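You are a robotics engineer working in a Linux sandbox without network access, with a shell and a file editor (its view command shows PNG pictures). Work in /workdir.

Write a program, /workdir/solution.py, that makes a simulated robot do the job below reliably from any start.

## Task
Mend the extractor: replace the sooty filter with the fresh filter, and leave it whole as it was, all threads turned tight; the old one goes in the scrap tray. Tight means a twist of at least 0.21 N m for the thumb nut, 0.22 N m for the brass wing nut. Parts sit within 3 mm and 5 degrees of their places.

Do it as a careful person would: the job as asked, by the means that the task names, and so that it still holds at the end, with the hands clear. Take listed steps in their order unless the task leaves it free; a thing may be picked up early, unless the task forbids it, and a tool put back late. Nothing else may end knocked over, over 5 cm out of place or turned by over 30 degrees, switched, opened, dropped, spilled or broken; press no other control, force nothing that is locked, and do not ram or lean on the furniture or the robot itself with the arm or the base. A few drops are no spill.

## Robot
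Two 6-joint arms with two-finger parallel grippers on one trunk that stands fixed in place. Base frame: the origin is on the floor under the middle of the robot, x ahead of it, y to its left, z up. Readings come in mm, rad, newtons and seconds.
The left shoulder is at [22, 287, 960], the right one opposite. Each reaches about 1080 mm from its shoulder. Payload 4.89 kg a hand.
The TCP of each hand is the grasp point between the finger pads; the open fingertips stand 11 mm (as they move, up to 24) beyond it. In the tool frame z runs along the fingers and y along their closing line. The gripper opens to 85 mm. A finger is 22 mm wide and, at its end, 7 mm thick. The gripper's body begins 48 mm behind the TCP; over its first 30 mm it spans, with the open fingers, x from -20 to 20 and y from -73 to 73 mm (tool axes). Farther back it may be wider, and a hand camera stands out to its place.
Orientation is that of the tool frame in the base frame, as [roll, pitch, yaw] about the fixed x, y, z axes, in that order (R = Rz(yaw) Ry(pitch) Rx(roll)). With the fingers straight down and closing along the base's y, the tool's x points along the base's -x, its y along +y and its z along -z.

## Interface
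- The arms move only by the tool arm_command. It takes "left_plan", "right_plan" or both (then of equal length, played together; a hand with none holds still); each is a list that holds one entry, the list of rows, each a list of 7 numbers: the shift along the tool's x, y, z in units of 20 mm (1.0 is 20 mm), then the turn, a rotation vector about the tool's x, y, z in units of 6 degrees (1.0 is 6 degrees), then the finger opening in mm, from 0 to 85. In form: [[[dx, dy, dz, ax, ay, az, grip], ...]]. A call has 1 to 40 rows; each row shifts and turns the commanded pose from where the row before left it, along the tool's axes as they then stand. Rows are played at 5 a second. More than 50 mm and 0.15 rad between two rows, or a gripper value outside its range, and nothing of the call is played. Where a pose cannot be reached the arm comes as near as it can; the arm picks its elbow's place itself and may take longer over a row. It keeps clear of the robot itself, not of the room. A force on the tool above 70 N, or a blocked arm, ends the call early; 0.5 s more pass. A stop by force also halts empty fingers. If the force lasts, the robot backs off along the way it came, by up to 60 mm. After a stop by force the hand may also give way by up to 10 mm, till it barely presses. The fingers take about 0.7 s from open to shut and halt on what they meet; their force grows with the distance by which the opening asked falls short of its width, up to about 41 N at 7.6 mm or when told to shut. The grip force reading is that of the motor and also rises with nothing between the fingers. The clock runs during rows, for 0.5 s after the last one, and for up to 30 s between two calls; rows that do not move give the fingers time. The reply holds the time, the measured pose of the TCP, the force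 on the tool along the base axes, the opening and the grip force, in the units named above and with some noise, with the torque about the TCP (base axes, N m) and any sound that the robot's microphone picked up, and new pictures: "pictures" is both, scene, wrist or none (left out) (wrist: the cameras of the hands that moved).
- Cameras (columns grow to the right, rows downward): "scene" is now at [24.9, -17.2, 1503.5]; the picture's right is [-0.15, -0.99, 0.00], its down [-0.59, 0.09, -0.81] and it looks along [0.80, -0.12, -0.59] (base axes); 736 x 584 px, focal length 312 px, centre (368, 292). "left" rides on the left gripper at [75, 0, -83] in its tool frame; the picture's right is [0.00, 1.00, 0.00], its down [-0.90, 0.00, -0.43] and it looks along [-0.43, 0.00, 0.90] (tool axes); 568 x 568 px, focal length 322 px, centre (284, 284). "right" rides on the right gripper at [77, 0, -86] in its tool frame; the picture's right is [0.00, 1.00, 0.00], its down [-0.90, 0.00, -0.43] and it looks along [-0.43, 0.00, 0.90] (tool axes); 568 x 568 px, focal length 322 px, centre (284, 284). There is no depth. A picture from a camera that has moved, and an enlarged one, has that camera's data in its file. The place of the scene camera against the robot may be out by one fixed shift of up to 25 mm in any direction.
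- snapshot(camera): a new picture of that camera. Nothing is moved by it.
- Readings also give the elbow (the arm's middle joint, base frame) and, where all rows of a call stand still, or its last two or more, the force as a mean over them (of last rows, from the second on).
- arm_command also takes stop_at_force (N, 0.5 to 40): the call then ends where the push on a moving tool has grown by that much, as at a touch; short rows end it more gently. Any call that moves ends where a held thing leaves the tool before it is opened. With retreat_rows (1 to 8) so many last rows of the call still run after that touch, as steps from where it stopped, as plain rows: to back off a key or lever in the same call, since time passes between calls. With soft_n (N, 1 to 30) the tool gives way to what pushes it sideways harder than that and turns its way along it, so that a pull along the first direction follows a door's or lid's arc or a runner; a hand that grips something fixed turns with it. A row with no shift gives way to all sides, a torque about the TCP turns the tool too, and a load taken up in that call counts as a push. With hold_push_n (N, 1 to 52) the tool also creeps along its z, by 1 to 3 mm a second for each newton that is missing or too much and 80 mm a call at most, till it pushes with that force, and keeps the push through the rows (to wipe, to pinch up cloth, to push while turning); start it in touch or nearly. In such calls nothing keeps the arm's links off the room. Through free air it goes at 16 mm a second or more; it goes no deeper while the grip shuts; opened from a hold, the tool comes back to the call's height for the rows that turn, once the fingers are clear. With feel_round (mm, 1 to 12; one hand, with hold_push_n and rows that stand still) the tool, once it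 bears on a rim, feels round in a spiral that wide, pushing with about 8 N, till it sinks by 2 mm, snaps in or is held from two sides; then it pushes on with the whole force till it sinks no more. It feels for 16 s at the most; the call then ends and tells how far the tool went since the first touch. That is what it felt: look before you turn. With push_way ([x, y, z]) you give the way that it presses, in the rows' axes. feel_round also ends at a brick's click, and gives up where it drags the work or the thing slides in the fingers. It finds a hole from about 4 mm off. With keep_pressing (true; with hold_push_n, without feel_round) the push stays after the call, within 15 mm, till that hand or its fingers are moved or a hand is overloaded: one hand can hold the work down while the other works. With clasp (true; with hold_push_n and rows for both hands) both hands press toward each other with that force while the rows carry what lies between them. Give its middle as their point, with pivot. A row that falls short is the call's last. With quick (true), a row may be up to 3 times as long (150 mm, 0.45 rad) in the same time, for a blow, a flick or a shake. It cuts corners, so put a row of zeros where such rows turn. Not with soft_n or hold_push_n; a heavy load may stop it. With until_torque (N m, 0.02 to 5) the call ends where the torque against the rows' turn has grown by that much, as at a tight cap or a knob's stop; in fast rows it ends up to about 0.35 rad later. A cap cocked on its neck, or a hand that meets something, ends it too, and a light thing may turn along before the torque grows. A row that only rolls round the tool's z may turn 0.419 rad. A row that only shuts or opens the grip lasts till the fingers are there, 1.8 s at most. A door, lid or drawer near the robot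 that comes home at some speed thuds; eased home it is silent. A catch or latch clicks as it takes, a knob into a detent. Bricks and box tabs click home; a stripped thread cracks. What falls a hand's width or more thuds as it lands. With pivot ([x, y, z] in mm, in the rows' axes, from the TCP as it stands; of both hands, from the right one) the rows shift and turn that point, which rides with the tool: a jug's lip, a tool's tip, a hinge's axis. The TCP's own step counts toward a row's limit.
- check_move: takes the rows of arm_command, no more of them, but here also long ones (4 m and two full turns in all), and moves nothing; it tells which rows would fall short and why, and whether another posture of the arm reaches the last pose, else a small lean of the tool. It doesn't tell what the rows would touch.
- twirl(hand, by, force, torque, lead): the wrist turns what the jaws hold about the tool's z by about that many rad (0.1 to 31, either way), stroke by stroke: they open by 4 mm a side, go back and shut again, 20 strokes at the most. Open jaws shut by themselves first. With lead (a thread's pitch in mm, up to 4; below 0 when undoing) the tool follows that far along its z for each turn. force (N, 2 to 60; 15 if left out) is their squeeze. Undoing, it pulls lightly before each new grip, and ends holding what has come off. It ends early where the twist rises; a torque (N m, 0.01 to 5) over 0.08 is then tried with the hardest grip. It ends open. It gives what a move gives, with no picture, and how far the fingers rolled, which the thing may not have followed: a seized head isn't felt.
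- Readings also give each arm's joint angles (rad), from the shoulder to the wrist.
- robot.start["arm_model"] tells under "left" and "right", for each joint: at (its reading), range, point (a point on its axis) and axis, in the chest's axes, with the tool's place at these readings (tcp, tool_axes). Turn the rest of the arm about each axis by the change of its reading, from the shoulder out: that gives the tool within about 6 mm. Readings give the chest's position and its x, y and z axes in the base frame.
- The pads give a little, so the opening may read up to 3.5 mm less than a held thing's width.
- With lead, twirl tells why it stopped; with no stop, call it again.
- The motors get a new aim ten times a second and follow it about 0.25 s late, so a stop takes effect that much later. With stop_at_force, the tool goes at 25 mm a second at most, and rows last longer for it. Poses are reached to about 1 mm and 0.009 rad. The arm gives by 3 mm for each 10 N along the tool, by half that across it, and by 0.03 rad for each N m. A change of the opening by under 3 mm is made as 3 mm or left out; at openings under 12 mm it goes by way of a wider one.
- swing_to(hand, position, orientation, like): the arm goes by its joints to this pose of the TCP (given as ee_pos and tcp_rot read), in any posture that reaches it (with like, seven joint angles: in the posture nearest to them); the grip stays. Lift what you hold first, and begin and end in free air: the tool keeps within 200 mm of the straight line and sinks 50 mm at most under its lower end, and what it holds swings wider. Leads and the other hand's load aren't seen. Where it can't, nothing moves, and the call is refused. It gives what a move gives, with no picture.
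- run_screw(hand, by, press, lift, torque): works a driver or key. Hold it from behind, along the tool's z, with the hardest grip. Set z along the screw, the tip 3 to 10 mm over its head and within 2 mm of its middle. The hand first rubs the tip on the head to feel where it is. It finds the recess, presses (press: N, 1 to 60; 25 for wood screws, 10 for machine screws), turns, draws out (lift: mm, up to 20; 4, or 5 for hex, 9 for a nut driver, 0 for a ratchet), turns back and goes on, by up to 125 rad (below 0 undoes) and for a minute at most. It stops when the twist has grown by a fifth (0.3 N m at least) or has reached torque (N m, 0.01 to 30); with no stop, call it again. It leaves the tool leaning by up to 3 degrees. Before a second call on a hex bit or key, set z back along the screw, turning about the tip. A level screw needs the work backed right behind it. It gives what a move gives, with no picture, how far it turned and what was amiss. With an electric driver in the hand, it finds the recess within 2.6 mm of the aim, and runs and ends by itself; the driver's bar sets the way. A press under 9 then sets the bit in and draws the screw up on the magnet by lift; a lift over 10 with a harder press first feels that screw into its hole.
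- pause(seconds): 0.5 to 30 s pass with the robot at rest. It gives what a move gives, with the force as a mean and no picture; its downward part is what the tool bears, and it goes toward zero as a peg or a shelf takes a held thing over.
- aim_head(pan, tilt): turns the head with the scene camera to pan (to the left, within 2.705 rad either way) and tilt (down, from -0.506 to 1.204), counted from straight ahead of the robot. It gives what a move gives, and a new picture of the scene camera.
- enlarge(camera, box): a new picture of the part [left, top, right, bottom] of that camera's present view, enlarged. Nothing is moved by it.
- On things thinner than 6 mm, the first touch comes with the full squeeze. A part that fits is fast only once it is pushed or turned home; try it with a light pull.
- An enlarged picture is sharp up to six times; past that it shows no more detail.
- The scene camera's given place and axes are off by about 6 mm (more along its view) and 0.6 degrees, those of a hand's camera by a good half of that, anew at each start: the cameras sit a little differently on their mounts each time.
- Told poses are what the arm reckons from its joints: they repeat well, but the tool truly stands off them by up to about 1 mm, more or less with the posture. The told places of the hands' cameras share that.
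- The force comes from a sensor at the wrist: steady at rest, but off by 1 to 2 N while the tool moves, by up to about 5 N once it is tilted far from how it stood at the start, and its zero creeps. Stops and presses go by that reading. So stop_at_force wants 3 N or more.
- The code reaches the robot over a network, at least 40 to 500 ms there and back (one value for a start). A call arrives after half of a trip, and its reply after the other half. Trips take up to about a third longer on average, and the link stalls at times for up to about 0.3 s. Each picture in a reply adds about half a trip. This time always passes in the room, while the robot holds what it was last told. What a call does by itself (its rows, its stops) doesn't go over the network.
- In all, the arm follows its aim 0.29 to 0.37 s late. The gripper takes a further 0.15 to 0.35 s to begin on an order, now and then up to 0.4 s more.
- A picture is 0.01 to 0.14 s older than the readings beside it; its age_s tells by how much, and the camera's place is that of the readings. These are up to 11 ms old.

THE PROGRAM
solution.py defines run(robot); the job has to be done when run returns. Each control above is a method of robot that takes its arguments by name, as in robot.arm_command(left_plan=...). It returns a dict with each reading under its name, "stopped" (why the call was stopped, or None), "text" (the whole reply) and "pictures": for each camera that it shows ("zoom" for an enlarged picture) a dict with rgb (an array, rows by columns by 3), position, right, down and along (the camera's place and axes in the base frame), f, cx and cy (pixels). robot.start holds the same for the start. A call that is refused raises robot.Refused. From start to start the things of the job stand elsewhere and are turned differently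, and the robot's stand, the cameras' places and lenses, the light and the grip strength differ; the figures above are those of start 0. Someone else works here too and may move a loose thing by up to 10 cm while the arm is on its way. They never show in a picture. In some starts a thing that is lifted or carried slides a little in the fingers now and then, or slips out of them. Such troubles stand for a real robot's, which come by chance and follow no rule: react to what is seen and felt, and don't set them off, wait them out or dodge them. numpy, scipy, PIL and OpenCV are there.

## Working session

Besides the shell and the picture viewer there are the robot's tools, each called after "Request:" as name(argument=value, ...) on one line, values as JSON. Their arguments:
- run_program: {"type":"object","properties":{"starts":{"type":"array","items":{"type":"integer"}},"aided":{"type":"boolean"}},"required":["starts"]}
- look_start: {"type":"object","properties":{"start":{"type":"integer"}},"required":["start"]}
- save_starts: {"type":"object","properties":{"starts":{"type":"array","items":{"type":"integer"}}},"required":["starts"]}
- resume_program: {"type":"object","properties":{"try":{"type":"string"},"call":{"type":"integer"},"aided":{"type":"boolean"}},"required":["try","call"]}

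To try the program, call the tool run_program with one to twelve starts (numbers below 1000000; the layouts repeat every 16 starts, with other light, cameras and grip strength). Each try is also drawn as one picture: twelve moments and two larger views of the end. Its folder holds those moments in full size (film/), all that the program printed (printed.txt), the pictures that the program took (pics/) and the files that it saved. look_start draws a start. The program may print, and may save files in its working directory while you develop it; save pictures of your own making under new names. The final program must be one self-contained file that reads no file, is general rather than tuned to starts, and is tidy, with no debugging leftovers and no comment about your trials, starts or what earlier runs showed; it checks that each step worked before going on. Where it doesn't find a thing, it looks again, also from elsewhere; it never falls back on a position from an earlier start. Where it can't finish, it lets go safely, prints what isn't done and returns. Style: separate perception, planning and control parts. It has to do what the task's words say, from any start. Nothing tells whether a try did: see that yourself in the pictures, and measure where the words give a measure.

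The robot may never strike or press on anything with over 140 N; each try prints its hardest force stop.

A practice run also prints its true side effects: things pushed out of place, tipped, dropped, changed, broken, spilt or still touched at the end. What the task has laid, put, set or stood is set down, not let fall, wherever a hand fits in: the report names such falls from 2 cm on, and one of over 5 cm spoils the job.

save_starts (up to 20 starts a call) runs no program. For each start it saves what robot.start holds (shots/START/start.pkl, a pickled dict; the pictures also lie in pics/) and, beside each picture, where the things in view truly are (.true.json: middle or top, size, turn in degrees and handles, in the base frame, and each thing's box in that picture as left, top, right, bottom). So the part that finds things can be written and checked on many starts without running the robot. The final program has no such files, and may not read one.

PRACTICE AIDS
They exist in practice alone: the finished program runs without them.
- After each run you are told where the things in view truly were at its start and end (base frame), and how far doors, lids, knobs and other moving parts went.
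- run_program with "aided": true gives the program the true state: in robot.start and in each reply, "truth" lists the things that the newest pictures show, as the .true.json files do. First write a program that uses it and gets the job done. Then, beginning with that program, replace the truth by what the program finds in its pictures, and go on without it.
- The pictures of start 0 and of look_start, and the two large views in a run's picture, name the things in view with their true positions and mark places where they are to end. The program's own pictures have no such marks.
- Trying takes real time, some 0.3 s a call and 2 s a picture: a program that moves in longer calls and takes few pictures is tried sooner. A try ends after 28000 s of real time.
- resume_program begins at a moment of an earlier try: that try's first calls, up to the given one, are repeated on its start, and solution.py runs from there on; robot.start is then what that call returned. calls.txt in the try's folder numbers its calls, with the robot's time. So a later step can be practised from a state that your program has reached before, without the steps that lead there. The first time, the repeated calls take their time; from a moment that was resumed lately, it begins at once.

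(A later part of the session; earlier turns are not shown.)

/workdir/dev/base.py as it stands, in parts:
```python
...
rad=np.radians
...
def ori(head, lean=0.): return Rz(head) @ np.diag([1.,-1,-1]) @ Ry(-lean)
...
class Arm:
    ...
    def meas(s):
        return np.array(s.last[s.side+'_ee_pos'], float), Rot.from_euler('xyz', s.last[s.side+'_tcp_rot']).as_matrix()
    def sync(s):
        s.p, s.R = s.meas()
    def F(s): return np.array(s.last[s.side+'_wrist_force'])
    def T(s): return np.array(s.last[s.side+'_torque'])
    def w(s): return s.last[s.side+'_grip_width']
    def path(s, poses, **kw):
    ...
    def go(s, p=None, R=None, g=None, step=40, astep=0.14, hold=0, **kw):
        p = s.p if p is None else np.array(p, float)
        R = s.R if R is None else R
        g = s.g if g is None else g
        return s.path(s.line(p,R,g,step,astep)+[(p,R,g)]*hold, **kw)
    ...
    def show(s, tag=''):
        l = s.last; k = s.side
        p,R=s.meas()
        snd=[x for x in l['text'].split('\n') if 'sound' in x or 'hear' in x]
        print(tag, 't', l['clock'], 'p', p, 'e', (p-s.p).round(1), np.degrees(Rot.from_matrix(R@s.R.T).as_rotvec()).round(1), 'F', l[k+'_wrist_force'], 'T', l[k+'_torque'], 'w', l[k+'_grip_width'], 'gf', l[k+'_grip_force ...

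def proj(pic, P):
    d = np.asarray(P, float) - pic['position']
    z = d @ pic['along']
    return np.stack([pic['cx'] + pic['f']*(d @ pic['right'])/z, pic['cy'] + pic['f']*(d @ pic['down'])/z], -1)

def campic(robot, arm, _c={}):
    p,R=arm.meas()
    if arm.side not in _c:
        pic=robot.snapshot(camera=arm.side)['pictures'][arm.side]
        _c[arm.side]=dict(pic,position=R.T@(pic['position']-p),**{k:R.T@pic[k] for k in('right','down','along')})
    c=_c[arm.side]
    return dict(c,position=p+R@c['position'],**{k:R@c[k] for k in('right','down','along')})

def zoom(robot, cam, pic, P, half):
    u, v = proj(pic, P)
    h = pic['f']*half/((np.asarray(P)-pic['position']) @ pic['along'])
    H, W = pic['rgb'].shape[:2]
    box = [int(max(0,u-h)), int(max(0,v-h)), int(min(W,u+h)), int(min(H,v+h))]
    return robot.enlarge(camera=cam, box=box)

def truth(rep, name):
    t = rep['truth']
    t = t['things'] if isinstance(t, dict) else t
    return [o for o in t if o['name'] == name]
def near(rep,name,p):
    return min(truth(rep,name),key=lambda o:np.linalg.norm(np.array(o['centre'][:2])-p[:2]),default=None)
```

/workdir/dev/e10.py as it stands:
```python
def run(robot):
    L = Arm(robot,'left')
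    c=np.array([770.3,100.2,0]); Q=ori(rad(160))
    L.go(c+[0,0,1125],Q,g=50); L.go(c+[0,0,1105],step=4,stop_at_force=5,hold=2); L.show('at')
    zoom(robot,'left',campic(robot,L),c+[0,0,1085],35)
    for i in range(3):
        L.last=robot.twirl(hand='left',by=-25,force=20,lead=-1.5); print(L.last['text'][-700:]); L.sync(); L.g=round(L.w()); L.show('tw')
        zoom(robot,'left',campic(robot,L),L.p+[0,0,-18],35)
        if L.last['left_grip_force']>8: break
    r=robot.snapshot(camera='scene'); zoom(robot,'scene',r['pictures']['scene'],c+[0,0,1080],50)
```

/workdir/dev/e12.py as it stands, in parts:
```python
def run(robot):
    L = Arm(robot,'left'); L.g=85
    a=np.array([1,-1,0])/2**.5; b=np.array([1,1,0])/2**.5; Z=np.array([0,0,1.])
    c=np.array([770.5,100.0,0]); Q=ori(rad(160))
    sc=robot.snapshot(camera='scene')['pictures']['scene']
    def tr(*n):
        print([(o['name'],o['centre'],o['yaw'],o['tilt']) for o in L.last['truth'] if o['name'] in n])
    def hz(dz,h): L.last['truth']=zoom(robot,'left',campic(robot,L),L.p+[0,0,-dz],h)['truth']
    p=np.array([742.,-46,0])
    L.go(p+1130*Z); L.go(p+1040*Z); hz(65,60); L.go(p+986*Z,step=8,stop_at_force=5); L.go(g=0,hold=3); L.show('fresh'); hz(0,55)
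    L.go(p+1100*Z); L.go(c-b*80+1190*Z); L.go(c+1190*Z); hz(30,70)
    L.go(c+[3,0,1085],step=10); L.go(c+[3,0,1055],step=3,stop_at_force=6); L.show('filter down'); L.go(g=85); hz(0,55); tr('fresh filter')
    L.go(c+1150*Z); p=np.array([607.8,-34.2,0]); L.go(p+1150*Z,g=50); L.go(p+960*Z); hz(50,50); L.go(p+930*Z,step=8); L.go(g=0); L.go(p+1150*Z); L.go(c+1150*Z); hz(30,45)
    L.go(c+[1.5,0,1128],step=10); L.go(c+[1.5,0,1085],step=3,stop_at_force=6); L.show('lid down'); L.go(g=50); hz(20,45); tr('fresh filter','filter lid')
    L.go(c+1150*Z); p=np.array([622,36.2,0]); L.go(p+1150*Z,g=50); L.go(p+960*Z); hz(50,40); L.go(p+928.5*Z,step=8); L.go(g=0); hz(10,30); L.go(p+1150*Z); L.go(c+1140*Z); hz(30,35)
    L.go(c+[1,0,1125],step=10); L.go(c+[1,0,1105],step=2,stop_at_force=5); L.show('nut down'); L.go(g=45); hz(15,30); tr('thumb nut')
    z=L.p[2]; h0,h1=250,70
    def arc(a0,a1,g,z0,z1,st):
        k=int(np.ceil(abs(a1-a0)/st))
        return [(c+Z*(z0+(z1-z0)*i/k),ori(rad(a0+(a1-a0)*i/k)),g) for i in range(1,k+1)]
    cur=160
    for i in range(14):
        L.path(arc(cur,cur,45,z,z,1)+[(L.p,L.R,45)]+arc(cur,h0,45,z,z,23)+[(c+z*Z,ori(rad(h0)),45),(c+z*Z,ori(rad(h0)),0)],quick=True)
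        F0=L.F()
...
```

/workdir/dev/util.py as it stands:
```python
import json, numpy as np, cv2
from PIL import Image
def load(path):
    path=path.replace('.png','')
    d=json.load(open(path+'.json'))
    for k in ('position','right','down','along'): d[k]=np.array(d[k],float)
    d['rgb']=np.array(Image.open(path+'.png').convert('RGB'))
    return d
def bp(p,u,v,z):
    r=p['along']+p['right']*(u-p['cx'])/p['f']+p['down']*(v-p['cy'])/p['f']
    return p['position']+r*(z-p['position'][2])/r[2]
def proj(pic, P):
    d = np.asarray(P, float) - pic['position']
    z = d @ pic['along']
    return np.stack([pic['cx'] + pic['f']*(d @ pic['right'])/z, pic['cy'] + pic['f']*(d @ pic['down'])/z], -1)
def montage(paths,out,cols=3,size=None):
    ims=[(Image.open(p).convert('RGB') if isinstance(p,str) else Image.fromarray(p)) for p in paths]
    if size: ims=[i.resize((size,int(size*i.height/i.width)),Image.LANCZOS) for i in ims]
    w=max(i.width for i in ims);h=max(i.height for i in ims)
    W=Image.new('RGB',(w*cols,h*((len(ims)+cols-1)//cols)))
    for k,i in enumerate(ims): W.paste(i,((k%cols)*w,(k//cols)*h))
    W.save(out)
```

View /workdir/pics/m.png

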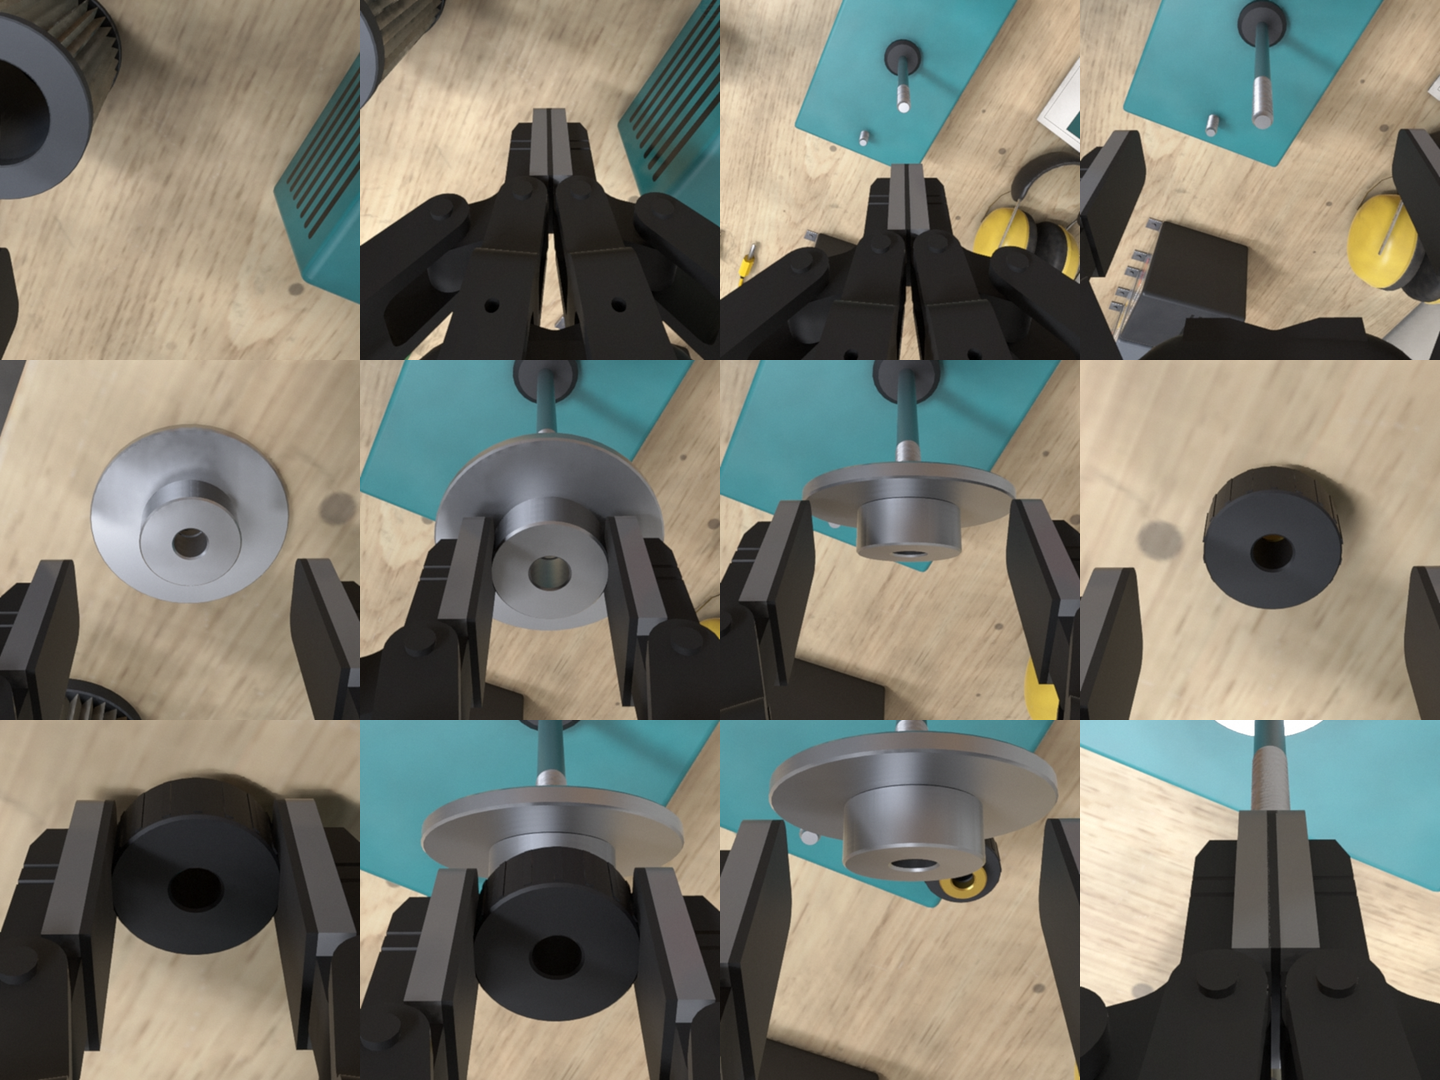

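```bash
cd /workdir; python - <<'E'
import sys; sys.path.insert(0,'dev')
from util import *
p=load('runs/016_start7/pics/360_zoom'); print(p['position'],[proj(p,[679,-107,985]),proj(p,[742,-46,985])], bp(p,0,175,985))
s=open('dev/e12.py').read()
s=s.replace("L.go(p+1130*Z); L.go(p+1040*Z); hz(65,60);","L.go(p+1100*Z,pictures='wrist'); tr('fresh filter'); p=np.array(truth(L.last,'fresh filter')[0]['centre'])*[1,1,0]; L.go(p+1040*Z); hz(65,60); tr('fresh filter');")
s=s.replace("L.go(p+1130*Z); L.go(p+1040*Z)","XX").replace("c+[1.5,0,1128]","c+[0,0,1128]").replace("c+[1.5,0,1085]","c+[0,0,1085]").replace("c+[1,0,1125]","c+[0,0,1125]").replace("c+[1,0,1105]","c+[0,0,1105]")
s=s.replace("p=np.array([742.,-46,0])","p=np.array([742.,-46,0]); L.go(c-b*80+1130*Z)")
open('dev/e12.py','w').write(s)
E
cat dev/base.py dev/e12.py > solution.py
```

```text
[ 669.8  -18.4 1124.2] [array([-158.00308772,  121.45712656]), array([285.20677851, 310.36144508])] [697.51396141 -85.46056669 985.        ]
```

Request:
resume_program(try="015_start7", call=304, aided=true)

```text
start 7: the program ran to its end; ended at 882 s after 79 calls; force stops 0; side effects: fume wing1 on the floor; picture: runs/017_start7/film.png
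truly, at the start (base frame, mm): fresh filter middle [742.0, -46.0, 942.0], turned -119.0 degrees; intake cowl middle [769.0, 104.0, 1062.0], turned -45.0 degrees; brass wing nut middle [710.0, 162.0, 990.0], turned -45.0 degrees; brass wing nut middle [827.0, 45.0, 990.0], turned -45.0 degrees; fume scrap top [617.0, 256.0, 904.0], turned -45.0 degrees
truly, at the end (base frame, mm): fresh filter middle [679.0, -106.0, 942.0], turned -123.0 degrees; filter lid middle [770.0, 100.0, 992.0], turned -46.0 degrees; intake cowl middle [454.0, 39.0, 986.0], turned -46.0 degrees; thumb nut middle [770.0, 100.0, 1093.0], turned -127.0 degrees; brass wing nut middle [564.0, 101.0, 910.0], turned 7.0 degrees; sooty filter middle [618.0, 252.0, 946.0], turned -46.0 degrees; fume scrap top [617.0, 256.0, 904.0], turned -45.0 degrees; extractor housing middle [770.0, 100.0, 995.0], turned -46.0 degrees; scrap tray middle [617.0, 256.0, 915.0], turned -45.0 degrees; leaflet middle [856.0, 396.0, 1020.0], turned -45.0 degrees; ear defenders middle [1039.0, 191.0, 941.0], turned 45.0 degrees; left workbench drawer middle [789.0, -18.0, 778.0], slid to 0.0 (shut 0.0, open 415.0); yellow plug middle [988.0, -215.0, 907.0], turned 45.0 degrees
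truly, parts that move: left workbench drawer slides from 0 (shut) to 415 (open) mm: 0 at the start, 0 to 0 on the way, 0 at the end
pped in row 5 (left hand): the force on the tool changed by as much as was asked; the commanded pose now lies on the row's line, as far along as the tool got
lid down t 770.0 p [ 770.2   99.6 1121.1] e [0. 0. 0.] [0. 0. 0.] F [-0.9, 0.3, 0.4] T [-0.05, -0.1, 0.0] w 28.0 gf 32.7
[('fresh filter', [679.0, -106.0, 942.0], -123.0, 0), ('filter lid', [774.0, 98.0, 1094.0], -49.0, 38)]
STOP stopped in row 3 (left hand): the force on the tool changed by as much as was asked; the commanded pose now lies on the row's line, as far along as the tool got
nut down t 784.6 p [ 769.7  101.1 1132.5] e [0. 0. 0.] [0. 0. 0.] F [0.0, 0.6, 0.0] T [-0.09, -0.01, -0.01] w 29.2 gf 32.5 heard: thud
[('thumb nut', [770.0, 100.0, 1094.0], -32.0, 0)]
0 791.5 [ 0.4 -0.3  0.3] [ 0.8  1.  -0.1] [-0.15  0.1   0.  ] 0.0
1 798.4 [ 0.   0.2 -0.1] [1.5 0.3 0.1] [-0.05  0.21  0.  ] 0.0
2 805.8 [-0.4  0.   0.2] [0.2 0.4 0.6] [-0.04  0.02 -0.02] 0.0
3 812.5 [0.5 0.2 0. ] [ 0.3  0.8 -0.3] [-0.11  0.04  0.01] 0.0
4 819.0 [ 0.7 -0.5  0. ] [ 0.8  0.  -0.4] [ 0.01  0.11 -0.01] 0.0
5 825.6 [0.4 1.1 0.4] [ 0.6  0.8 -0.3] [-0.13  0.07 -0.01] 0.0
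6 832.7 [ 0.7  0.6 -0.1] [1.2 0.3 0.3] [-0.05  0.15  0.  ] 0.0
7 839.3 [0.6 0.1 0.3] [0.1 0.5 0.3] [-0.07  0.02  0.  ] 0.0
8 850.6 [0.2 0.2 0.5] [-0.2 -0.3  2. ] [ 0.06  0.   -0.02] 0.0
9 861.3 [2.3 0.2 2.7] [0.4 0.1 2.9] [-0.03  0.05  0.  ] 0.0
STOP stopped in row 4 (left hand): the held thing left the tool; the commanded pose is now the measured one
10 867.2 [ 0.9 -0.3  2.8] [1.2 0.  2.9] [-0.01  0.16  0.02] 0.0
head -132.5824337932725
 t 867.2 p [ 770.9   98.7 1126.1] e [0. 0. 0.] [0. 0. 0.] F [1.2, 0.0, 2.9] T [-0.01, 0.16, 0.02] w 0.0 gf 23.1
[('thumb nut', [770.0, 100.0, 1093.0], -127.0, 0)]
0 [-0.04  0.1  -0.01] [0.7 0.3 0.4] 0.0 []
1 [ 0.01  0.06 -0.01] [ 0.5 -0.1  0. ] 0.0 []
2 [-0.05  0.1  -0.01] [0.8 0.4 0.3] 0.0 []
3 [ 0.05  0.12 -0.01] [ 0.9 -0.3 -0.3] 0.0 []
4 [ 0.08  0.22 -0.01] [ 1.5 -0.6 -0.2] 0.0 []
5 [-0.08  0.08  0.  ] [0.6 0.6 0.4] 0.0 []
6 [-0.07  0.14 -0.01] [ 1.   0.5 -0.4] 0.0 []
7 [-0.09  0.11 -0.01] [0.8 0.7 0.2] 0.0 []
8 [-0.21  0.16  0.01] [ 1.1  1.5 -0.4] 0.0 []
9 [0.1  0.06 0.  ] [ 0.5 -0.7  0.1] 0.0 []
[('fresh filter', [679.0, -106.0, 942.0], -123.0, 0), ('filter lid', [770.0, 100.0, 992.0], -46.0, 0), ('thumb nut', [770.0, 100.0, 1093.0], -127.0, 0), ('extractor housing', [770.0, 100.0, 995.0], -46.0, 0)]
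 t 881.8 p [ 770.7   98.7 1126.4] e [-0.2  0.   0.3] [-0.1  0.   0.2] F [0.8, -0.4, 0.0] T [0.05, 0.12, 0.0] w 50.0 gf 0.1
```

```bash
cd /workdir; head -9 runs/017_start7/printed.txt | cut -c1-200; python -c "
import sys,glob; sys.path.insert(0,'dev')
from util import *
fs=sorted(glob.glob('runs/017_start7/pics/3[5-9]*.png'))[2:12]
print(fs)
montage(fs,'pics/m.png',size=320,cols=5)"
```

```text
[('fresh filter', [742.0, -46.0, 942.0], -119.0, 0)]
[('fresh filter', [709.0, -81.0, 942.0], -118.0, 0)]
STOP stopped in row 7 (left hand): the force on the tool changed by as much as was asked; the commanded pose now lies on the row's line, as far along as the tool got
fresh t 745.4 p [742.  -45.8 995.6] e [-0.3  0.9  0.1] [0.  0.1 0.1] F [0.6, 1.1, 0.4] T [-0.15, 0.08, 0.01] w 0.0 gf 23.9
STOP stopped in row 3 (left hand): the force on the tool changed by as much as was asked; the commanded pose now lies on the row's line, as far along as the tool got
filter down t 753.6 p [ 773.1  100.5 1114.7] e [0. 0. 0.] [0. 0. 0.] F [1.9, 1.8, 5.4] T [-0.08, 0.04, -0.02] w 0.0 gf 23.9
[('fresh filter', [679.0, -106.0, 942.0], -123.0, 0)]
STOP stopped in row 5 (left hand): the force on the tool changed by as much as was asked; the commanded pose now lies on the row's line, as far along as the tool got
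lid down t 770.0 p [ 770.2   99.6 1121.1] e [0. 0. 0.] [0. 0. 0.] F [-0.9, 0.3, 0.4] T [-0.05, -0.1, 0.0] w 28.0 gf 32.7
['runs/017_start7/pics/359_left.png', 'runs/017_start7/pics/361_left.png', 'runs/017_start7/pics/362_zoom.png', 'runs/017_start7/pics/365_zoom.png', 'runs/017_start7/pics/369_zoom.png', 'runs/017_start7/pics/373_zoom.png', 'runs/017_start7/pics/377_zoom.png', 'runs/017_start7/pics/382_zoom.png', 'runs/017_start7/pics/386_zoom.png', 'runs/017_start7/pics/391_zoom.png']
```

View /workdir/pics/m.png

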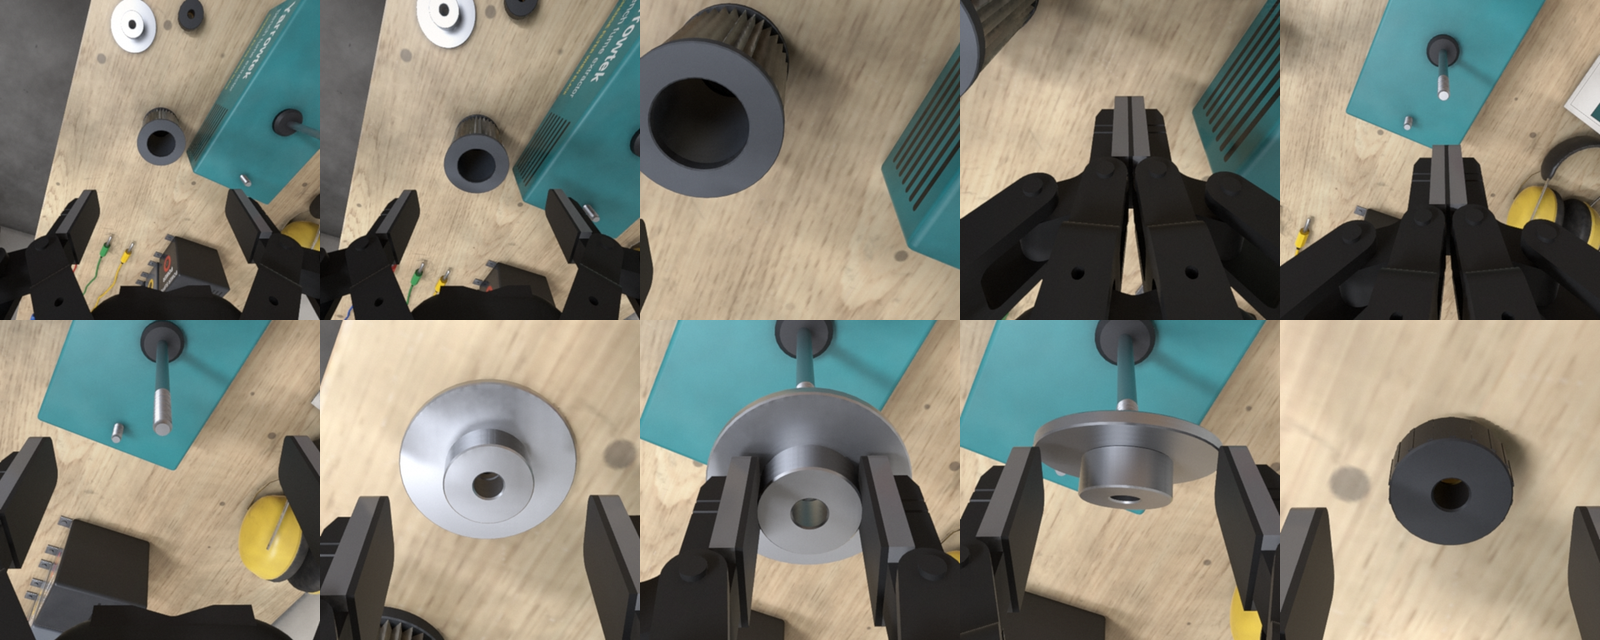

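```bash
cd /workdir; cat > dev/e13.py <<'E'
def run(robot):
    L = Arm(robot,'left'); L.g=0
    Z=np.array([0,0,1.]); Q=ori(rad(160)); c=np.array([770.4,100.4,0])
    import builtins; pr=builtins.print
    builtins.print=lambda *a,**k: None if a and a[0]=='STOP' else pr(*a,**k)
    for d in [(0,0),(1,0),(2,0),(3,0),(-1,0),(-2,0),(0,1),(0,2),(0,-1),(0,-2)]:
        p=c+Q[:,0]*d[0]+Q[:,1]*d[1]
        L.sync(); L.go(c+1140*Z,Q); L.go(p+1127*Z,Q,hold=1); q=L.meas()[0]; F0=L.F()
        L.go(p+1112*Z,step=2,stop_at_force=4); q2=L.meas()[0]
        print(d,(Q.T@(q-c))[:2].round(1),(Q.T@(q2-c))[:2].round(1),q2[2],(Q.T@(L.F()-F0)).round(1))
    L.sync(); L.go(c+1130*Z,Q); zoom(robot,'left',campic(robot,L),L.p-22*Z,35)
E
cat dev/base.py dev/e13.py > solution.py
```

```text
(no output)
```

Request:
resume_program(try="015_start7", call=274, aided=true)

```text
start 7: the program ran to its end; ended at 739 s after 33 calls; force stops 0; side effects: fume wing1 on the floor; fume lid is still touched; picture: runs/018_start7/film.png
truly, at the start (base frame, mm): fresh filter middle [742.0, -46.0, 942.0], turned -119.0 degrees; intake cowl middle [769.0, 104.0, 1062.0], turned -45.0 degrees; brass wing nut middle [710.0, 162.0, 990.0], turned -45.0 degrees; brass wing nut middle [827.0, 45.0, 990.0], turned -45.0 degrees; fume scrap top [617.0, 256.0, 904.0], turned -45.0 degrees
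truly, at the end (base frame, mm): fresh filter middle [742.0, -46.0, 942.0], turned -119.0 degrees; filter lid middle [770.0, 101.0, 1108.0], turned -45.0 degrees; intake cowl middle [454.0, 39.0, 986.0], turned -46.0 degrees; thumb nut middle [623.0, 36.0, 909.0], turned -41.0 degrees; brass wing nut middle [564.0, 101.0, 910.0], turned 7.0 degrees; sooty filter middle [771.0, 100.0, 1018.0], turned -46.0 degrees; fume scrap top [617.0, 256.0, 904.0], turned -45.0 degrees; extractor housing middle [770.0, 100.0, 995.0], turned -46.0 degrees; scrap tray middle [617.0, 256.0, 915.0], turned -45.0 degrees; leaflet middle [856.0, 396.0, 1020.0], turned -45.0 degrees; ear defenders middle [1039.0, 191.0, 941.0], turned 45.0 degrees; left workbench drawer middle [789.0, -18.0, 778.0], slid to 0.0 (shut 0.0, open 415.0)
truly, parts that move: left workbench drawer slides from 0 (shut) to 415 (open) mm: 0 at the start, 0 to 0 on the way, 0 at the end
(0, 0) [-0.3  0.1] [-0.3 -0.2] 1112.5 [ 0.1 -0.6 -0.5]
(1, 0) [ 1.3 -0.3] [ 0.9 -0.4] 1111.4 [ 0.4  0.6 -0.6]
(2, 0) [2.4 0.7] [2.4 0.5] 1120.8 [ 1.2  0.5 -0.6]
(3, 0) [ 2.6 -0.2] [ 2.8 -0.2] 1120.9 [ 0.2  0.  -1.1]
(-1, 0) [-1.6  0. ] [-0.7 -0.3] 1120.1 [ 0.4 -0.6 -1. ]
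(-2, 0) [-2.1  0.2] [-1.8  0.2] 1120.8 [-0.8  0.3 -0.2]
(0, 1) [0.3 1.4] [-0.5  1.2] 1120.7 [-0.6 -0.7 -0.7]
(0, 2) [0.  2.1] [-0.3  2.1] 1120.7 [ 1.   0.2 -1.4]
(0, -1) [ 0.4 -1. ] [ 0.3 -0.9] 1112.1 [ 0.5  0.5 -0.4]
(0, -2) [ 0.1 -2.2] [-0.3 -2.2] 1120.8 [-0.4 -0.7 -1.8]
```

```bash
cd /workdir; cat > dev/e13.py <<'E'
def run(robot):
    L = Arm(robot,'left'); L.g=0
    Z=np.array([0,0,1.]); Q=ori(rad(160)); c=np.array([770.4,100.4,0])
    for k,d in enumerate([(2.5,0),(-2,2),(0,-3),(0,0)]):
        p=c+Q[:,0]*d[0]+Q[:,1]*d[1]
        L.sync(); L.go(c+1140*Z,Q,step=5); L.go(p+1123*Z,Q,hold=1); q=L.meas()[0]; F0=L.F(); t=L.last['clock']
        L.last=robot.arm_command(left_plan=[[[0,0,0,0,0,0,0]]*2],hold_push_n=6,feel_round=4); q2=L.meas()[0]
        print(d,round(L.last['clock']-t,1),(Q.T@(q2-c))[:2].round(1),q2[2],(Q.T@(L.F()-F0)).round(1),L.last['stopped'],L.last['text'].split('head pan')[1][20:], L.last['text'].split('clock')[0])
    L.sync(); zoom(robot,'left',campic(robot,L),L.p-22*Z,35)
E
cat dev/base.py dev/e13.py > solution.py
```

```text
(no output)
```

Request:
resume_program(try="015_start7", call=274, aided=true)

```text
start 7: the program ran to its end; ended at 740 s after 14 calls; force stops 0; side effects: fume wing1 on the floor; fume lid is still touched; picture: runs/019_start7/film.png
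truly, at the start (base frame, mm): fresh filter middle [742.0, -46.0, 942.0], turned -119.0 degrees; intake cowl middle [769.0, 104.0, 1062.0], turned -45.0 degrees; brass wing nut middle [710.0, 162.0, 990.0], turned -45.0 degrees; brass wing nut middle [827.0, 45.0, 990.0], turned -45.0 degrees; fume scrap top [617.0, 256.0, 904.0], turned -45.0 degrees
truly, at the end (base frame, mm): fresh filter middle [742.0, -46.0, 942.0], turned -119.0 degrees; filter lid middle [769.0, 100.0, 1069.0], turned -45.0 degrees; intake cowl middle [454.0, 39.0, 986.0], turned -46.0 degrees; thumb nut middle [623.0, 36.0, 909.0], turned -41.0 degrees; brass wing nut middle [564.0, 101.0, 910.0], turned 7.0 degrees; sooty filter middle [771.0, 100.0, 1019.0], turned -46.0 degrees; fume scrap top [617.0, 256.0, 904.0], turned -45.0 degrees; extractor housing middle [770.0, 100.0, 995.0], turned -46.0 degrees; scrap tray middle [617.0, 256.0, 915.0], turned -45.0 degrees; leaflet middle [856.0, 396.0, 1020.0], turned -45.0 degrees; left workbench drawer middle [789.0, -18.0, 778.0], slid to 0.0 (shut 0.0, open 415.0); ear defenders middle [1039.0, 191.0, 941.0], turned 45.0 degrees; yellow plug middle [988.0, -215.0, 907.0], turned 45.0 degrees; green plug middle [953.0, -251.0, 907.0], turned 45.0 degrees
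truly, parts that move: left workbench drawer slides from 0 (shut) to 415 (open) mm: 0 at the start, 0 to 0 on the way, 0 at the end
(2.5, 0) 7.4 [ 0.1 -0.5] 1090.8 [ 0.2  0.5 -0.3] stopped in row 2 (left hand): it sank and bears again, or is held from two sides; the commanded pose is now the measured one 7]
stopped in row 2 (left hand): it sank and bears again, or is held from two sides; the commanded pose is now the measured one 
(-2, 2) 6.6 [ 0.1 -0. ] 1090.8 [-0.3 -0.3 -0.9] stopped in row 2 (left hand): it sank and bears again, or is held from two sides; the commanded pose is now the measured one 7]
stopped in row 2 (left hand): it sank and bears again, or is held from two sides; the commanded pose is now the measured one 
(0, -3) 6.9 [ 0.3 -0.9] 1090.6 [-0.  -0.1  0.1] stopped in row 2 (left hand): it sank and bears again, or is held from two sides; the commanded pose is now the measured one 7]
stopped in row 2 (left hand): it sank and bears again, or is held from two sides; the commanded pose is now the measured one 
(0, 0) 7.3 [ 1.3 -0.8] 1090.7 [-1.2  0.2 -1.3] stopped in row 2 (left hand): it sank and bears again, or is held from two sides; the commanded pose is now the measured one 7]
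stopped in row 2 (left hand): it sank and bears again, or is held from two sides; the commanded pose is now the measured one
```

```bash
cd /workdir; cat > dev/e14.py <<'E'
def run(robot):
    L = Arm(robot,'left'); L.g=0
    Z=np.array([0,0,1.]); Q=ori(rad(160)); c=np.array([770.4,100.0,0])
    L.go(L.p+20*Z,step=4); L.go(L.p,Q)
    def tr(*n):
        print([(o['name'],o['centre'],o['yaw'],o['tilt']) for o in robot.snapshot(camera='left')['truth'] if o['name'] in n])
    for k,d in enumerate([(2.5,0),(-2,2),(0,-3)]):
        p=c+Q[:,0]*d[0]+Q[:,1]*d[1]
        L.sync(); L.go(c+1140*Z,Q,step=5); L.go(p+1125*Z,Q,hold=1); q=L.meas()[0]; F0=L.F(); t=L.last['clock']
        L.last=robot.arm_command(left_plan=[[[0,0,0,0,0,0,0]]*2],hold_push_n=6,feel_round=4); q2=L.meas()[0]
        print(d,round(L.last['clock']-t,1),(Q.T@(q2-c))[:2].round(1),q2[2],(Q.T@(L.F()-F0)).round(1),L.last['stopped'][28:80])
    L.sync(); L.go(g=45); tr('thumb nut')
    z=1112; h0,h1=250,70
    def arc(a0,a1,g,z0,z1,st):
        k=int(np.ceil(abs(a1-a0)/st))
        return [(c+Z*(z0+(z1-z0)*i/k),ori(rad(a0+(a1-a0)*i/k)),g) for i in range(1,k+1)]
    cur=160
    for i in range(14):
        L.path([(L.p,L.R,45)]+arc(cur,h0,45,z,z,23)+[(c+z*Z,ori(rad(h0)),45),(c+z*Z,ori(rad(h0)),0)],quick=True)
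        F0=L.F()
        r=L.path(arc(h0,h1,0,z,z-0.75,20 if i<8 else 6),until_torque=0.15,quick=i<8); z-=0.75; cur=h1
        print(i,L.last['clock'],F0,L.F(),L.T(),L.w())
        if r['stopped']: break
    h=np.degrees(np.arctan2(L.R[1,0],L.R[0,0])); print('head',h); L.show(); tr('thumb nut')
    for k in range(8):
        L.go(L.p,ori(rad(h-5*(k+1))),hold=2); print(k,L.T(),L.F(),L.w(),[x for x in L.last['text'].split('\n') if 'heard' in x])
    tr('thumb nut','filter lid','sooty filter','extractor housing'); L.go(g=50,hold=2); L.show()
E
cat dev/base.py dev/e14.py > solution.py
```

```text
(no output)
```

Request:
resume_program(try="014_start7", call=254, aided=true)

```text
start 7: the program ran to its end; ended at 810 s after 48 calls; force stops 0; side effects: fume wing1 on the floor; picture: runs/020_start7/film.png
truly, at the start (base frame, mm): fresh filter middle [742.0, -46.0, 942.0], turned -119.0 degrees; intake cowl middle [769.0, 104.0, 1062.0], turned -45.0 degrees; brass wing nut middle [710.0, 162.0, 990.0], turned -45.0 degrees; brass wing nut middle [827.0, 45.0, 990.0], turned -45.0 degrees; fume scrap top [617.0, 256.0, 904.0], turned -45.0 degrees
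truly, at the end (base frame, mm): fresh filter middle [742.0, -46.0, 942.0], turned -119.0 degrees; filter lid middle [771.0, 100.0, 1069.0], turned -46.0 degrees; intake cowl middle [454.0, 39.0, 986.0], turned -46.0 degrees; thumb nut middle [770.0, 100.0, 1086.0], turned -42.0 degrees; brass wing nut middle [564.0, 101.0, 910.0], turned 7.0 degrees; sooty filter middle [771.0, 100.0, 1018.0], turned -46.0 degrees; fume scrap top [617.0, 256.0, 904.0], turned -45.0 degrees; extractor housing middle [770.0, 100.0, 995.0], turned -46.0 degrees; scrap tray middle [617.0, 256.0, 915.0], turned -45.0 degrees; leaflet middle [856.0, 396.0, 1020.0], turned -45.0 degrees; ear defenders middle [1039.0, 191.0, 941.0], turned 45.0 degrees; left workbench drawer middle [789.0, -18.0, 778.0], slid to 0.0 (shut 0.0, open 415.0); yellow plug middle [988.0, -215.0, 907.0], turned 45.0 degrees; green plug middle [953.0, -251.0, 907.0], turned 45.0 degrees
truly, parts that move: left workbench drawer slides from 0 (shut) to 415 (open) mm: 0 at the start, 0 to 0 on the way, 0 at the end
(2.5, 0) 5.2 [ 1.4 -0.3] 1115.0 [ 0.2  0.2 -0.4] : it sank and bears again, or is held from two sides
(-2, 2) 5.5 [ 1.2 -0.1] 1115.0 [-0.1 -0.5 -0.8] : it sank and bears again, or is held from two sides
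(0, -3) 5.0 [ 1.5 -0.3] 1115.1 [ 0.4  0.1 -0.3] : it sank and bears again, or is held from two sides
[('thumb nut', [770.0, 100.0, 1094.0], -39.0, 0)]
0 706.3 [-1.9  0.8  1. ] [-3.5  0.6  1. ] [-0.09  0.05  0.03] 29.2
1 712.4 [-2.4  1.7  0.9] [-2.8  0.2  0.1] [-0.09  0.1   0.01] 29.2
2 719.1 [-5.2  3.2 -0.4] [-2.8 -0.2  0.8] [0.03 0.07 0.03] 29.2
3 725.9 [-2.7  2.1  0.6] [-3.1  0.4 -0.3] [-0.07  0.04  0.02] 29.2
4 732.0 [-3.1  1.4 -0.8] [-4.1 -0.1 -0.2] [ 0.   -0.05  0.01] 29.2
5 738.5 [-1.9  1.4  0.9] [-3.4 -0.3  0.4] [0.03 0.1  0.02] 29.2
6 745.0 [-1.6  0.   1. ] [-4.   0.1  1.2] [-0.01  0.01  0.03] 29.2
7 751.5 [-1.8  1.2  0.3] [-4.7  0.1 -0.6] [-0.01  0.03  0.02] 29.2
8 763.1 [-1.8  1.8  0.8] [-1.4  0.   0.9] [-0.12  0.29  0.03] 29.2
9 773.8 [-1.7  1.2  0. ] [-2.5  0.5  1.5] [-0.2   0.09  0.03] 29.2
10 784.8 [-1.5  0.3  3. ] [-3.3 -1.   4.2] [-0.01  0.26  0.02] 29.2
STOP stopped in row 30 (left hand): the torque grew by the amount asked; the commanded pose is now the measured one
11 796.4 [-2.7  2.3  0.4] [ 0.6 -0.1 -0.5] [ 0.    0.07 -0.19] 29.2
head 79.6984293026975
 t 796.4 p [ 769.7   99.1 1102.9] e [0. 0. 0.] [0. 0. 0.] F [0.6, -0.1, -0.5] T [0.0, 0.07, -0.19] w 29.2 gf 32.8
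[('thumb nut', [770.0, 100.0, 1086.0], -27.0, 0)]
0 [ 0.03 -0.09  0.2 ] [-0.9  0.9  0.4] 29.2 []
1 [ 0.04 -0.22  0.25] [-2.1  0.7 -0.1] 29.2 []
2 [0.01 0.08 0.25] [0.1 0.  0.1] 29.2 []
3 [-0.05  0.2   0.72] [ 0.7 -0.2  0.1] 29.2 []
4 [-0.02  0.13  0.49] [ 0.6  0.  -0.7] 29.5 []
5 [0.02 0.07 0.36] [-0.2  0.1  0.3] 30.0 []
6 [-0.14  0.09  0.34] [-1.8  0.1  0.1] 30.0 []
7 [0.01 0.08 0.24] [-2.6  0.5  0. ] 29.5 []
[('filter lid', [771.0, 100.0, 1069.0], -46.0, 0), ('thumb nut', [770.0, 100.0, 1086.0], -42.0, 0), ('sooty filter', [771.0, 100.0, 1018.0], -46.0, 0), ('extractor housing', [770.0, 100.0, 995.0], -46.0, 0)]
 t 810.0 p [ 769.8   98.6 1102.9] e [ 0.1 -0.5  0. ] [-0.  -0.   0.2] F [-0.1, 0.1, 1.0] T [-0.02, -0.01, -0.01] w 50.5 gf 0.2
```

```bash
cd /workdir; head -8 runs/020_start7/printed.txt | cut -c1-200; cat dev/e8.py dev/feas.py
```

```text
(2.5, 0) 5.2 [ 1.4 -0.3] 1115.0 [ 0.2  0.2 -0.4] : it sank and bears again, or is held from two sides
(-2, 2) 5.5 [ 1.2 -0.1] 1115.0 [-0.1 -0.5 -0.8] : it sank and bears again, or is held from two sides
(0, -3) 5.0 [ 1.5 -0.3] 1115.1 [ 0.4  0.1 -0.3] : it sank and bears again, or is held from two sides
[('thumb nut', [770.0, 100.0, 1094.0], -39.0, 0)]
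0 706.3 [-1.9  0.8  1. ] [-3.5  0.6  1. ] [-0.09  0.05  0.03] 29.2
1 712.4 [-2.4  1.7  0.9] [-2.8  0.2  0.1] [-0.09  0.1   0.01] 29.2
2 719.1 [-5.2  3.2 -0.4] [-2.8 -0.2  0.8] [0.03 0.07 0.03] 29.2
3 725.9 [-2.7  2.1  0.6] [-3.1  0.4 -0.3] [-0.07  0.04  0.02] 29.2
def run(robot):
    L, R = Arm(robot,'left'), Arm(robot,'right')
    c=np.array(truth(robot.start,'intake cowl')[0]['centre'])
    n=np.array([c[0]+58.5,c[1]-58.7,0]); out=-45; t=rad(55)
    lo,W=-82,58
    def pose(x,dz=0):
        az=rad(out+lo+x); Q=ori(az+np.pi,-t); s0=min(11*np.cos(t),3/np.tan(t))
        return np.array([n[0]+s0*np.cos(az),n[1]+s0*np.sin(az),983+dz])-Q@[-11,0,24.4],Q
    def arc(a,b,g,dz=0,dz2=None,st=8):
        dz2=dz if dz2 is None else dz2
        k=max(1,int(np.ceil(abs(b-a)/st)))
        return [(*pose(a+(b-a)*i/k,dz+(dz2-dz)*i/k),g) for i in range(1,k+1)]
    def look():
        r=zoom(robot,'right',campic(robot,R),n+[0,0,996],30); o=near(r,'brass wing nut',n); return (o['yaw']-(out+lo+90))%180,o['centre'][2]-990.5,o['tilt']
    p,Q=pose(W/2)
    R.go([500,-250,1200],ori(rad(130),rad(-20)),g=46)
    R.go(p-Q[:,2]*60+[0,0,60],Q); R.show(); print(R.last['right_joint angles'])
    R.fine(p-Q[:,2]*30,Q)
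    R.go(p,Q,step=4,stop_at_force=5,hold=2,pictures='scene'); R.show('at')
    zoom(robot,'scene',R.last['pictures']['scene'],n+[0,0,1050],200)
    cur=W/2; dz=0; tot=0
    beta,h,_=look()
    for i in range(40):
        b=(beta+18)%180-18
        if b<=15: x=0
        elif b<=35: x=b-15
        elif b<=112: x=0
        else: x=b-112
        dz=max(0,tot/360*1.5-1)
        R.path(arc(cur,x,46,dz)+[(*pose(x,dz),0)]); w0=R.w(); F0=R.F();T0=R.T()[2]
        R.path(arc(x,W,0,dz,dz+2)); cur=W; w1=R.w(); F1=R.F();T1=R.T()[2]
        if F1[2]>-2:
            R.go(R.p+[0,0,3],hold=1); R.show('pull')
            if R.F()[2]>-2: break
        R.path([(*pose(W,dz),46)])
        b2,h,tilt=look(); tot+=(b2-beta+30)%180-30
        print(i,'t',R.last['clock'],'beta %.0f x %.0f alpha %.0f -> %.0f'%(b,x,b-x,(b2-W+18)%180-18),'w',w0,w1,F0,T0,F1,T1,'h',h,tilt,'turns %.2f'%(tot/360))
        beta=b2
    R.go(R.p+[0,0,25],step=5,hold=2); R.show('up'); print(look())
import sys; sys.path.insert(0,'dev')
from kin import *
H=np.vstack([hand(17)[0],hand(46)[0]])
def pose(n,az,lean,zlow):
    """az: direction in which the body leans; lean<0: camera on the upper side"""
    t=abs(lean); R=ori(az if lean>0 else az+np.pi,lean)
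    s0=min(11*np.cos(t),3/np.tan(t))
    corner=np.array([n[0]+s0*np.cos(az),n[1]+s0*np.sin(az),zlow])
    return corner-R@[11*np.sign(lean),0,24.4],R
def wrist_low(side,p,R):
    s=1 if side=='left' else -1
    base=np.array([60,420.*s,960]); z=R[:,2]; w=p-242*z-base
    th=np.arctan2(w[1],w[0])+np.arcsin(134*s/np.hypot(w[0],w[1]))
    n=np.array([-np.sin(th),np.cos(th),0]); u=np.cross(z,n); u/=np.linalg.norm(u)
    return (w-100*u)[2]+960-60
degs=np.arange(-130,131,2)
clear={}
for lean in [-70,-65,-60,-55,-50,-45,-40,-30,12,14,16,20,25,30]:
    cl=[]
    for d in degs:
        p,R=pose([83,0],np.radians(d),np.radians(lean),983)
        P=H@R.T+p
        cl.append(cowl_clear(P,[0,0]))
    clear[lean]=np.array(cl)
    ok=degs[clear[lean]>3]
    print(lean, 'at0',cl[65].__round__(1),'ok',ok.min(),ok.max(),'low',np.sort(P[:,2])[[0,200]].round())
for x,y in [(698,-38),(698,33),(627,33),(769,33),(769,104),(663,-2),(627,-38),(733,68)]:
  for nm,out,side in [('B',-45,'right')]:
    n=np.array([x,y])+83*np.array([np.cos(np.radians(out)),np.sin(np.radians(out))])
    s=''
    for lean in clear:
        ok=[];lows=[]
        for d,c in zip(degs,clear[lean]):
            good=c>3
            p,R=pose(n,np.radians(d+out),np.radians(lean),983+10)
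            lows.append(wrist_low(side,p,R)-10)
            if good:
                q=ik(side,p,R); good=q is not None and q[3]>0.2 and abs(q[6])<3.0
            ok.append(good)
        best=run=0;e=0
        for i,o in enumerate(ok):
            run=run+1 if o else 0
            if run>best: best,e=run,i
        if best and (best<40 or lean>0 or lean==-30): s+=f' {lean}:{best*2-2}[{degs[e-best+1]},{min(lows[e-best+1:e+1]):.0f}]'
    print(x,y,s)
```

```bash
cd /workdir; cat > dev/e15.py <<'E'
def run(robot):
    L = Arm(robot,'right'); L.g=0
    Z=np.array([0,0,1.]); p0,Q=L.meas()
    r=zoom(robot,'right',campic(robot,L),L.p+L.R[:,2]*12,30); print(p0,near(r,'brass wing nut',p0))
    for k,d in enumerate([(0,0),(2.5,0),(-2,2),(0,-3),(-2.5,-1)]):
        p=p0+[d[0],d[1],0]
        L.sync(); L.go(p0,Q,step=5); L.go(p-Z*15,Q,hold=1); q=L.meas()[0]; F0=L.F(); t=L.last['clock']
        L.last=robot.arm_command(right_plan=[[[0,0,0,0,0,0,0]]*2],hold_push_n=5,feel_round=4,push_way=[float(x) for x in Q.T@-Z]); q2=L.meas()[0]
        print(d,round(L.last['clock']-t,1),(q2-p0).round(1),(L.F()-F0).round(1),L.last['stopped'][28:100],L.w())
        L.sync(); r=zoom(robot,'right',campic(robot,L),L.p+L.R[:,2]*12,30); o=near(r,'brass wing nut',p0); print(o['centre'],o['yaw'],o['tilt'])
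E
cat dev/base.py dev/e15.py > solution.py; sed -n '215,242p' runs/013_start7/calls.txt | awk '{printf "%s:%s:%s ",$1,$2,$4}'
```

```text
215:410.4:arm_command 216:414.5:arm_command 217:418.5:arm_command 218:422.6:arm_command 219:426.6:arm_command 220:429.9:arm_command 221:430.9:arm_command 222:432.4:arm_command 223:433.6:arm_command 224:435.6:arm_command 225:437.1:arm_command 226:437.1:snapshot 227:437.3:enlarge 228:439.6:arm_command 229:441.3:arm_command 230:445.1:arm_command 231:447.1:arm_command 232:450.3:arm_command 233:453.2:arm_command 234:453.3:enlarge 235:455.8:arm_command 236:457.5:arm_command 237:459.6:arm_command 238:461.0:arm_command 239:462.4:arm_command 240:465.0:arm_command 241:465.2:enlarge 242:465.3:enlarge 
```

Request:
resume_program(try="012_start7", call=181, aided=true)

```text
start 7: the program crashed; ended at 359 s after 21 calls; force stops 0; side effects: fume wing1 is still touched; picture: runs/021_start7/film.png
truly, at the start (base frame, mm): fresh filter middle [742.0, -46.0, 942.0], turned -119.0 degrees; intake cowl middle [769.0, 104.0, 1062.0], turned -45.0 degrees; brass wing nut middle [710.0, 162.0, 990.0], turned -45.0 degrees; brass wing nut middle [827.0, 45.0, 990.0], turned -45.0 degrees; fume scrap top [617.0, 256.0, 904.0], turned -45.0 degrees
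truly, at the end (base frame, mm): fresh filter middle [742.0, -46.0, 942.0], turned -119.0 degrees; intake cowl middle [769.0, 97.0, 1062.0], turned -48.0 degrees; brass wing nut middle [713.0, 159.0, 990.0], turned -48.0 degrees; brass wing nut middle [824.0, 35.0, 998.0], turned -53.0 degrees; fume scrap top [617.0, 256.0, 904.0], turned -45.0 degrees; extractor housing middle [769.0, 97.0, 995.0], turned -48.0 degrees; left workbench drawer middle [789.0, -18.0, 778.0], slid to 0.0 (shut 0.0, open 415.0); ear defenders middle [1039.0, 191.0, 941.0], turned 45.0 degrees; yellow plug middle [988.0, -215.0, 907.0], turned 45.0 degrees; green plug middle [953.0, -251.0, 907.0], turned 45.0 degrees; scrap tray middle [617.0, 256.0, 915.0], turned -45.0 degrees; red plug middle [925.0, -293.0, 907.0], turned 45.0 degrees; blue plug middle [882.0, -321.0, 907.0], turned 45.0 degrees; leaflet middle [856.0, 396.0, 1020.0], turned -45.0 degrees
truly, parts that move: left workbench drawer slides from 0 (shut) to 415 (open) mm: 0 at the start, 0 to 0 on the way, 0 at the end
[ 832.8   30.2 1043.9] {'name': 'brass wing nut', 'centre': [829.0, 42.0, 1026.0], 'size': [36.0, 17.0, 21.0], 'yaw': 9.0, 'tilt': 0, 'foot_top_z': [1016.0, 1037.0]}
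(0, 0) 5.2 [ -1.   -1.5 -28.2] [-1.5 -0.4  1. ] ): it sank and bears again, or is held from two sides; the commanded pos 36.0
[828.0, 40.0, 998.0] 9.0 0
(2.5, 0) 5.7 [ -0.6  -0.9 -28. ] [-0.6 -0.2 -0.4] ): it sank and bears again, or is held from two sides; the commanded pos 36.0
[828.0, 40.0, 998.0] 8.0 0
(-2, 2) 6.6 [ -1.1  -1.4 -28. ] [-0.7 -0.3  0. ] ): it sank and bears again, or is held from two sides; the commanded pos 36.0
[828.0, 40.0, 998.0] 7.0 0
(0, -3) 5.6 [ -1.4  -1.4 -27.7] [0.3 0.3 0.9] ): it sank and bears again, or is held from two sides; the commanded pos 35.5
[828.0, 40.0, 998.0] 6.0 0
Traceback (most recent call last):
  File "solution.py", line 92, in run
    print(d,round(L.last['clock']-t,1),(q2-p0).round(1),(L.F()-F0).round(1),L.last['stopped'][28:100],L.w())
                                                                            ~~~~~~~~~~~~~~~~~^^^^^^^^
TypeError: 'NoneType' object is not subscriptable
```

```bash
cd /workdir; cat > dev/e15.py <<'E'
def run(robot):
    import builtins; pr=builtins.print
    builtins.print=lambda *a,**k: None if a and isinstance(a[0],str) and a[0]=='STOP' else pr(*a,**k)
    L = Arm(robot,'right'); L.g=0
    Z=np.array([0,0,1.]); p0,Q=L.meas(); c=p0+[-1.1,-1.4,0]
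    for k,d in enumerate([(0,0),(1,0),(-1.4,0.4),(0,1.5),(0,-1.5),(2,0),(-2,0),(-1.4,0.4)]):
        p=c+[d[0],d[1],0]
        L.sync(); L.go(p0,Q,step=5); L.go(p-Z*15,Q,hold=1); q=L.meas()[0]; F0=L.F(); t=L.last['clock']
        if k<7: L.go(p-Z*32,step=2,stop_at_force=4)
        q1=L.meas()[0]; print(d,(q-c).round(1),(q1-c).round(1),(L.F()-F0).round(1))
        if q1[2]-c[2]>-25:
            L.last=robot.arm_command(right_plan=[[[0,0,0,0,0,0,0]]*2],hold_push_n=5,feel_round=4,push_way=[float(x) for x in Q.T@-Z]); q2=L.meas()[0]
            print('   feel',round(L.last['clock']-t,1),(q2-c).round(1),(L.F()-F0).round(1),str(L.last['stopped'])[28:80],L.w(),L.last['text'].split('head pan')[1][20:] if not L.last['stopped'] else '')
    L.sync(); r=zoom(robot,'right',campic(robot,L),L.p+L.R[:,2]*12,30); o=near(r,'brass wing nut',p0); print(o['centre'],o['yaw'],o['tilt'])
E
cat dev/base.py dev/e15.py > solution.py
```

```text
(no output)
```

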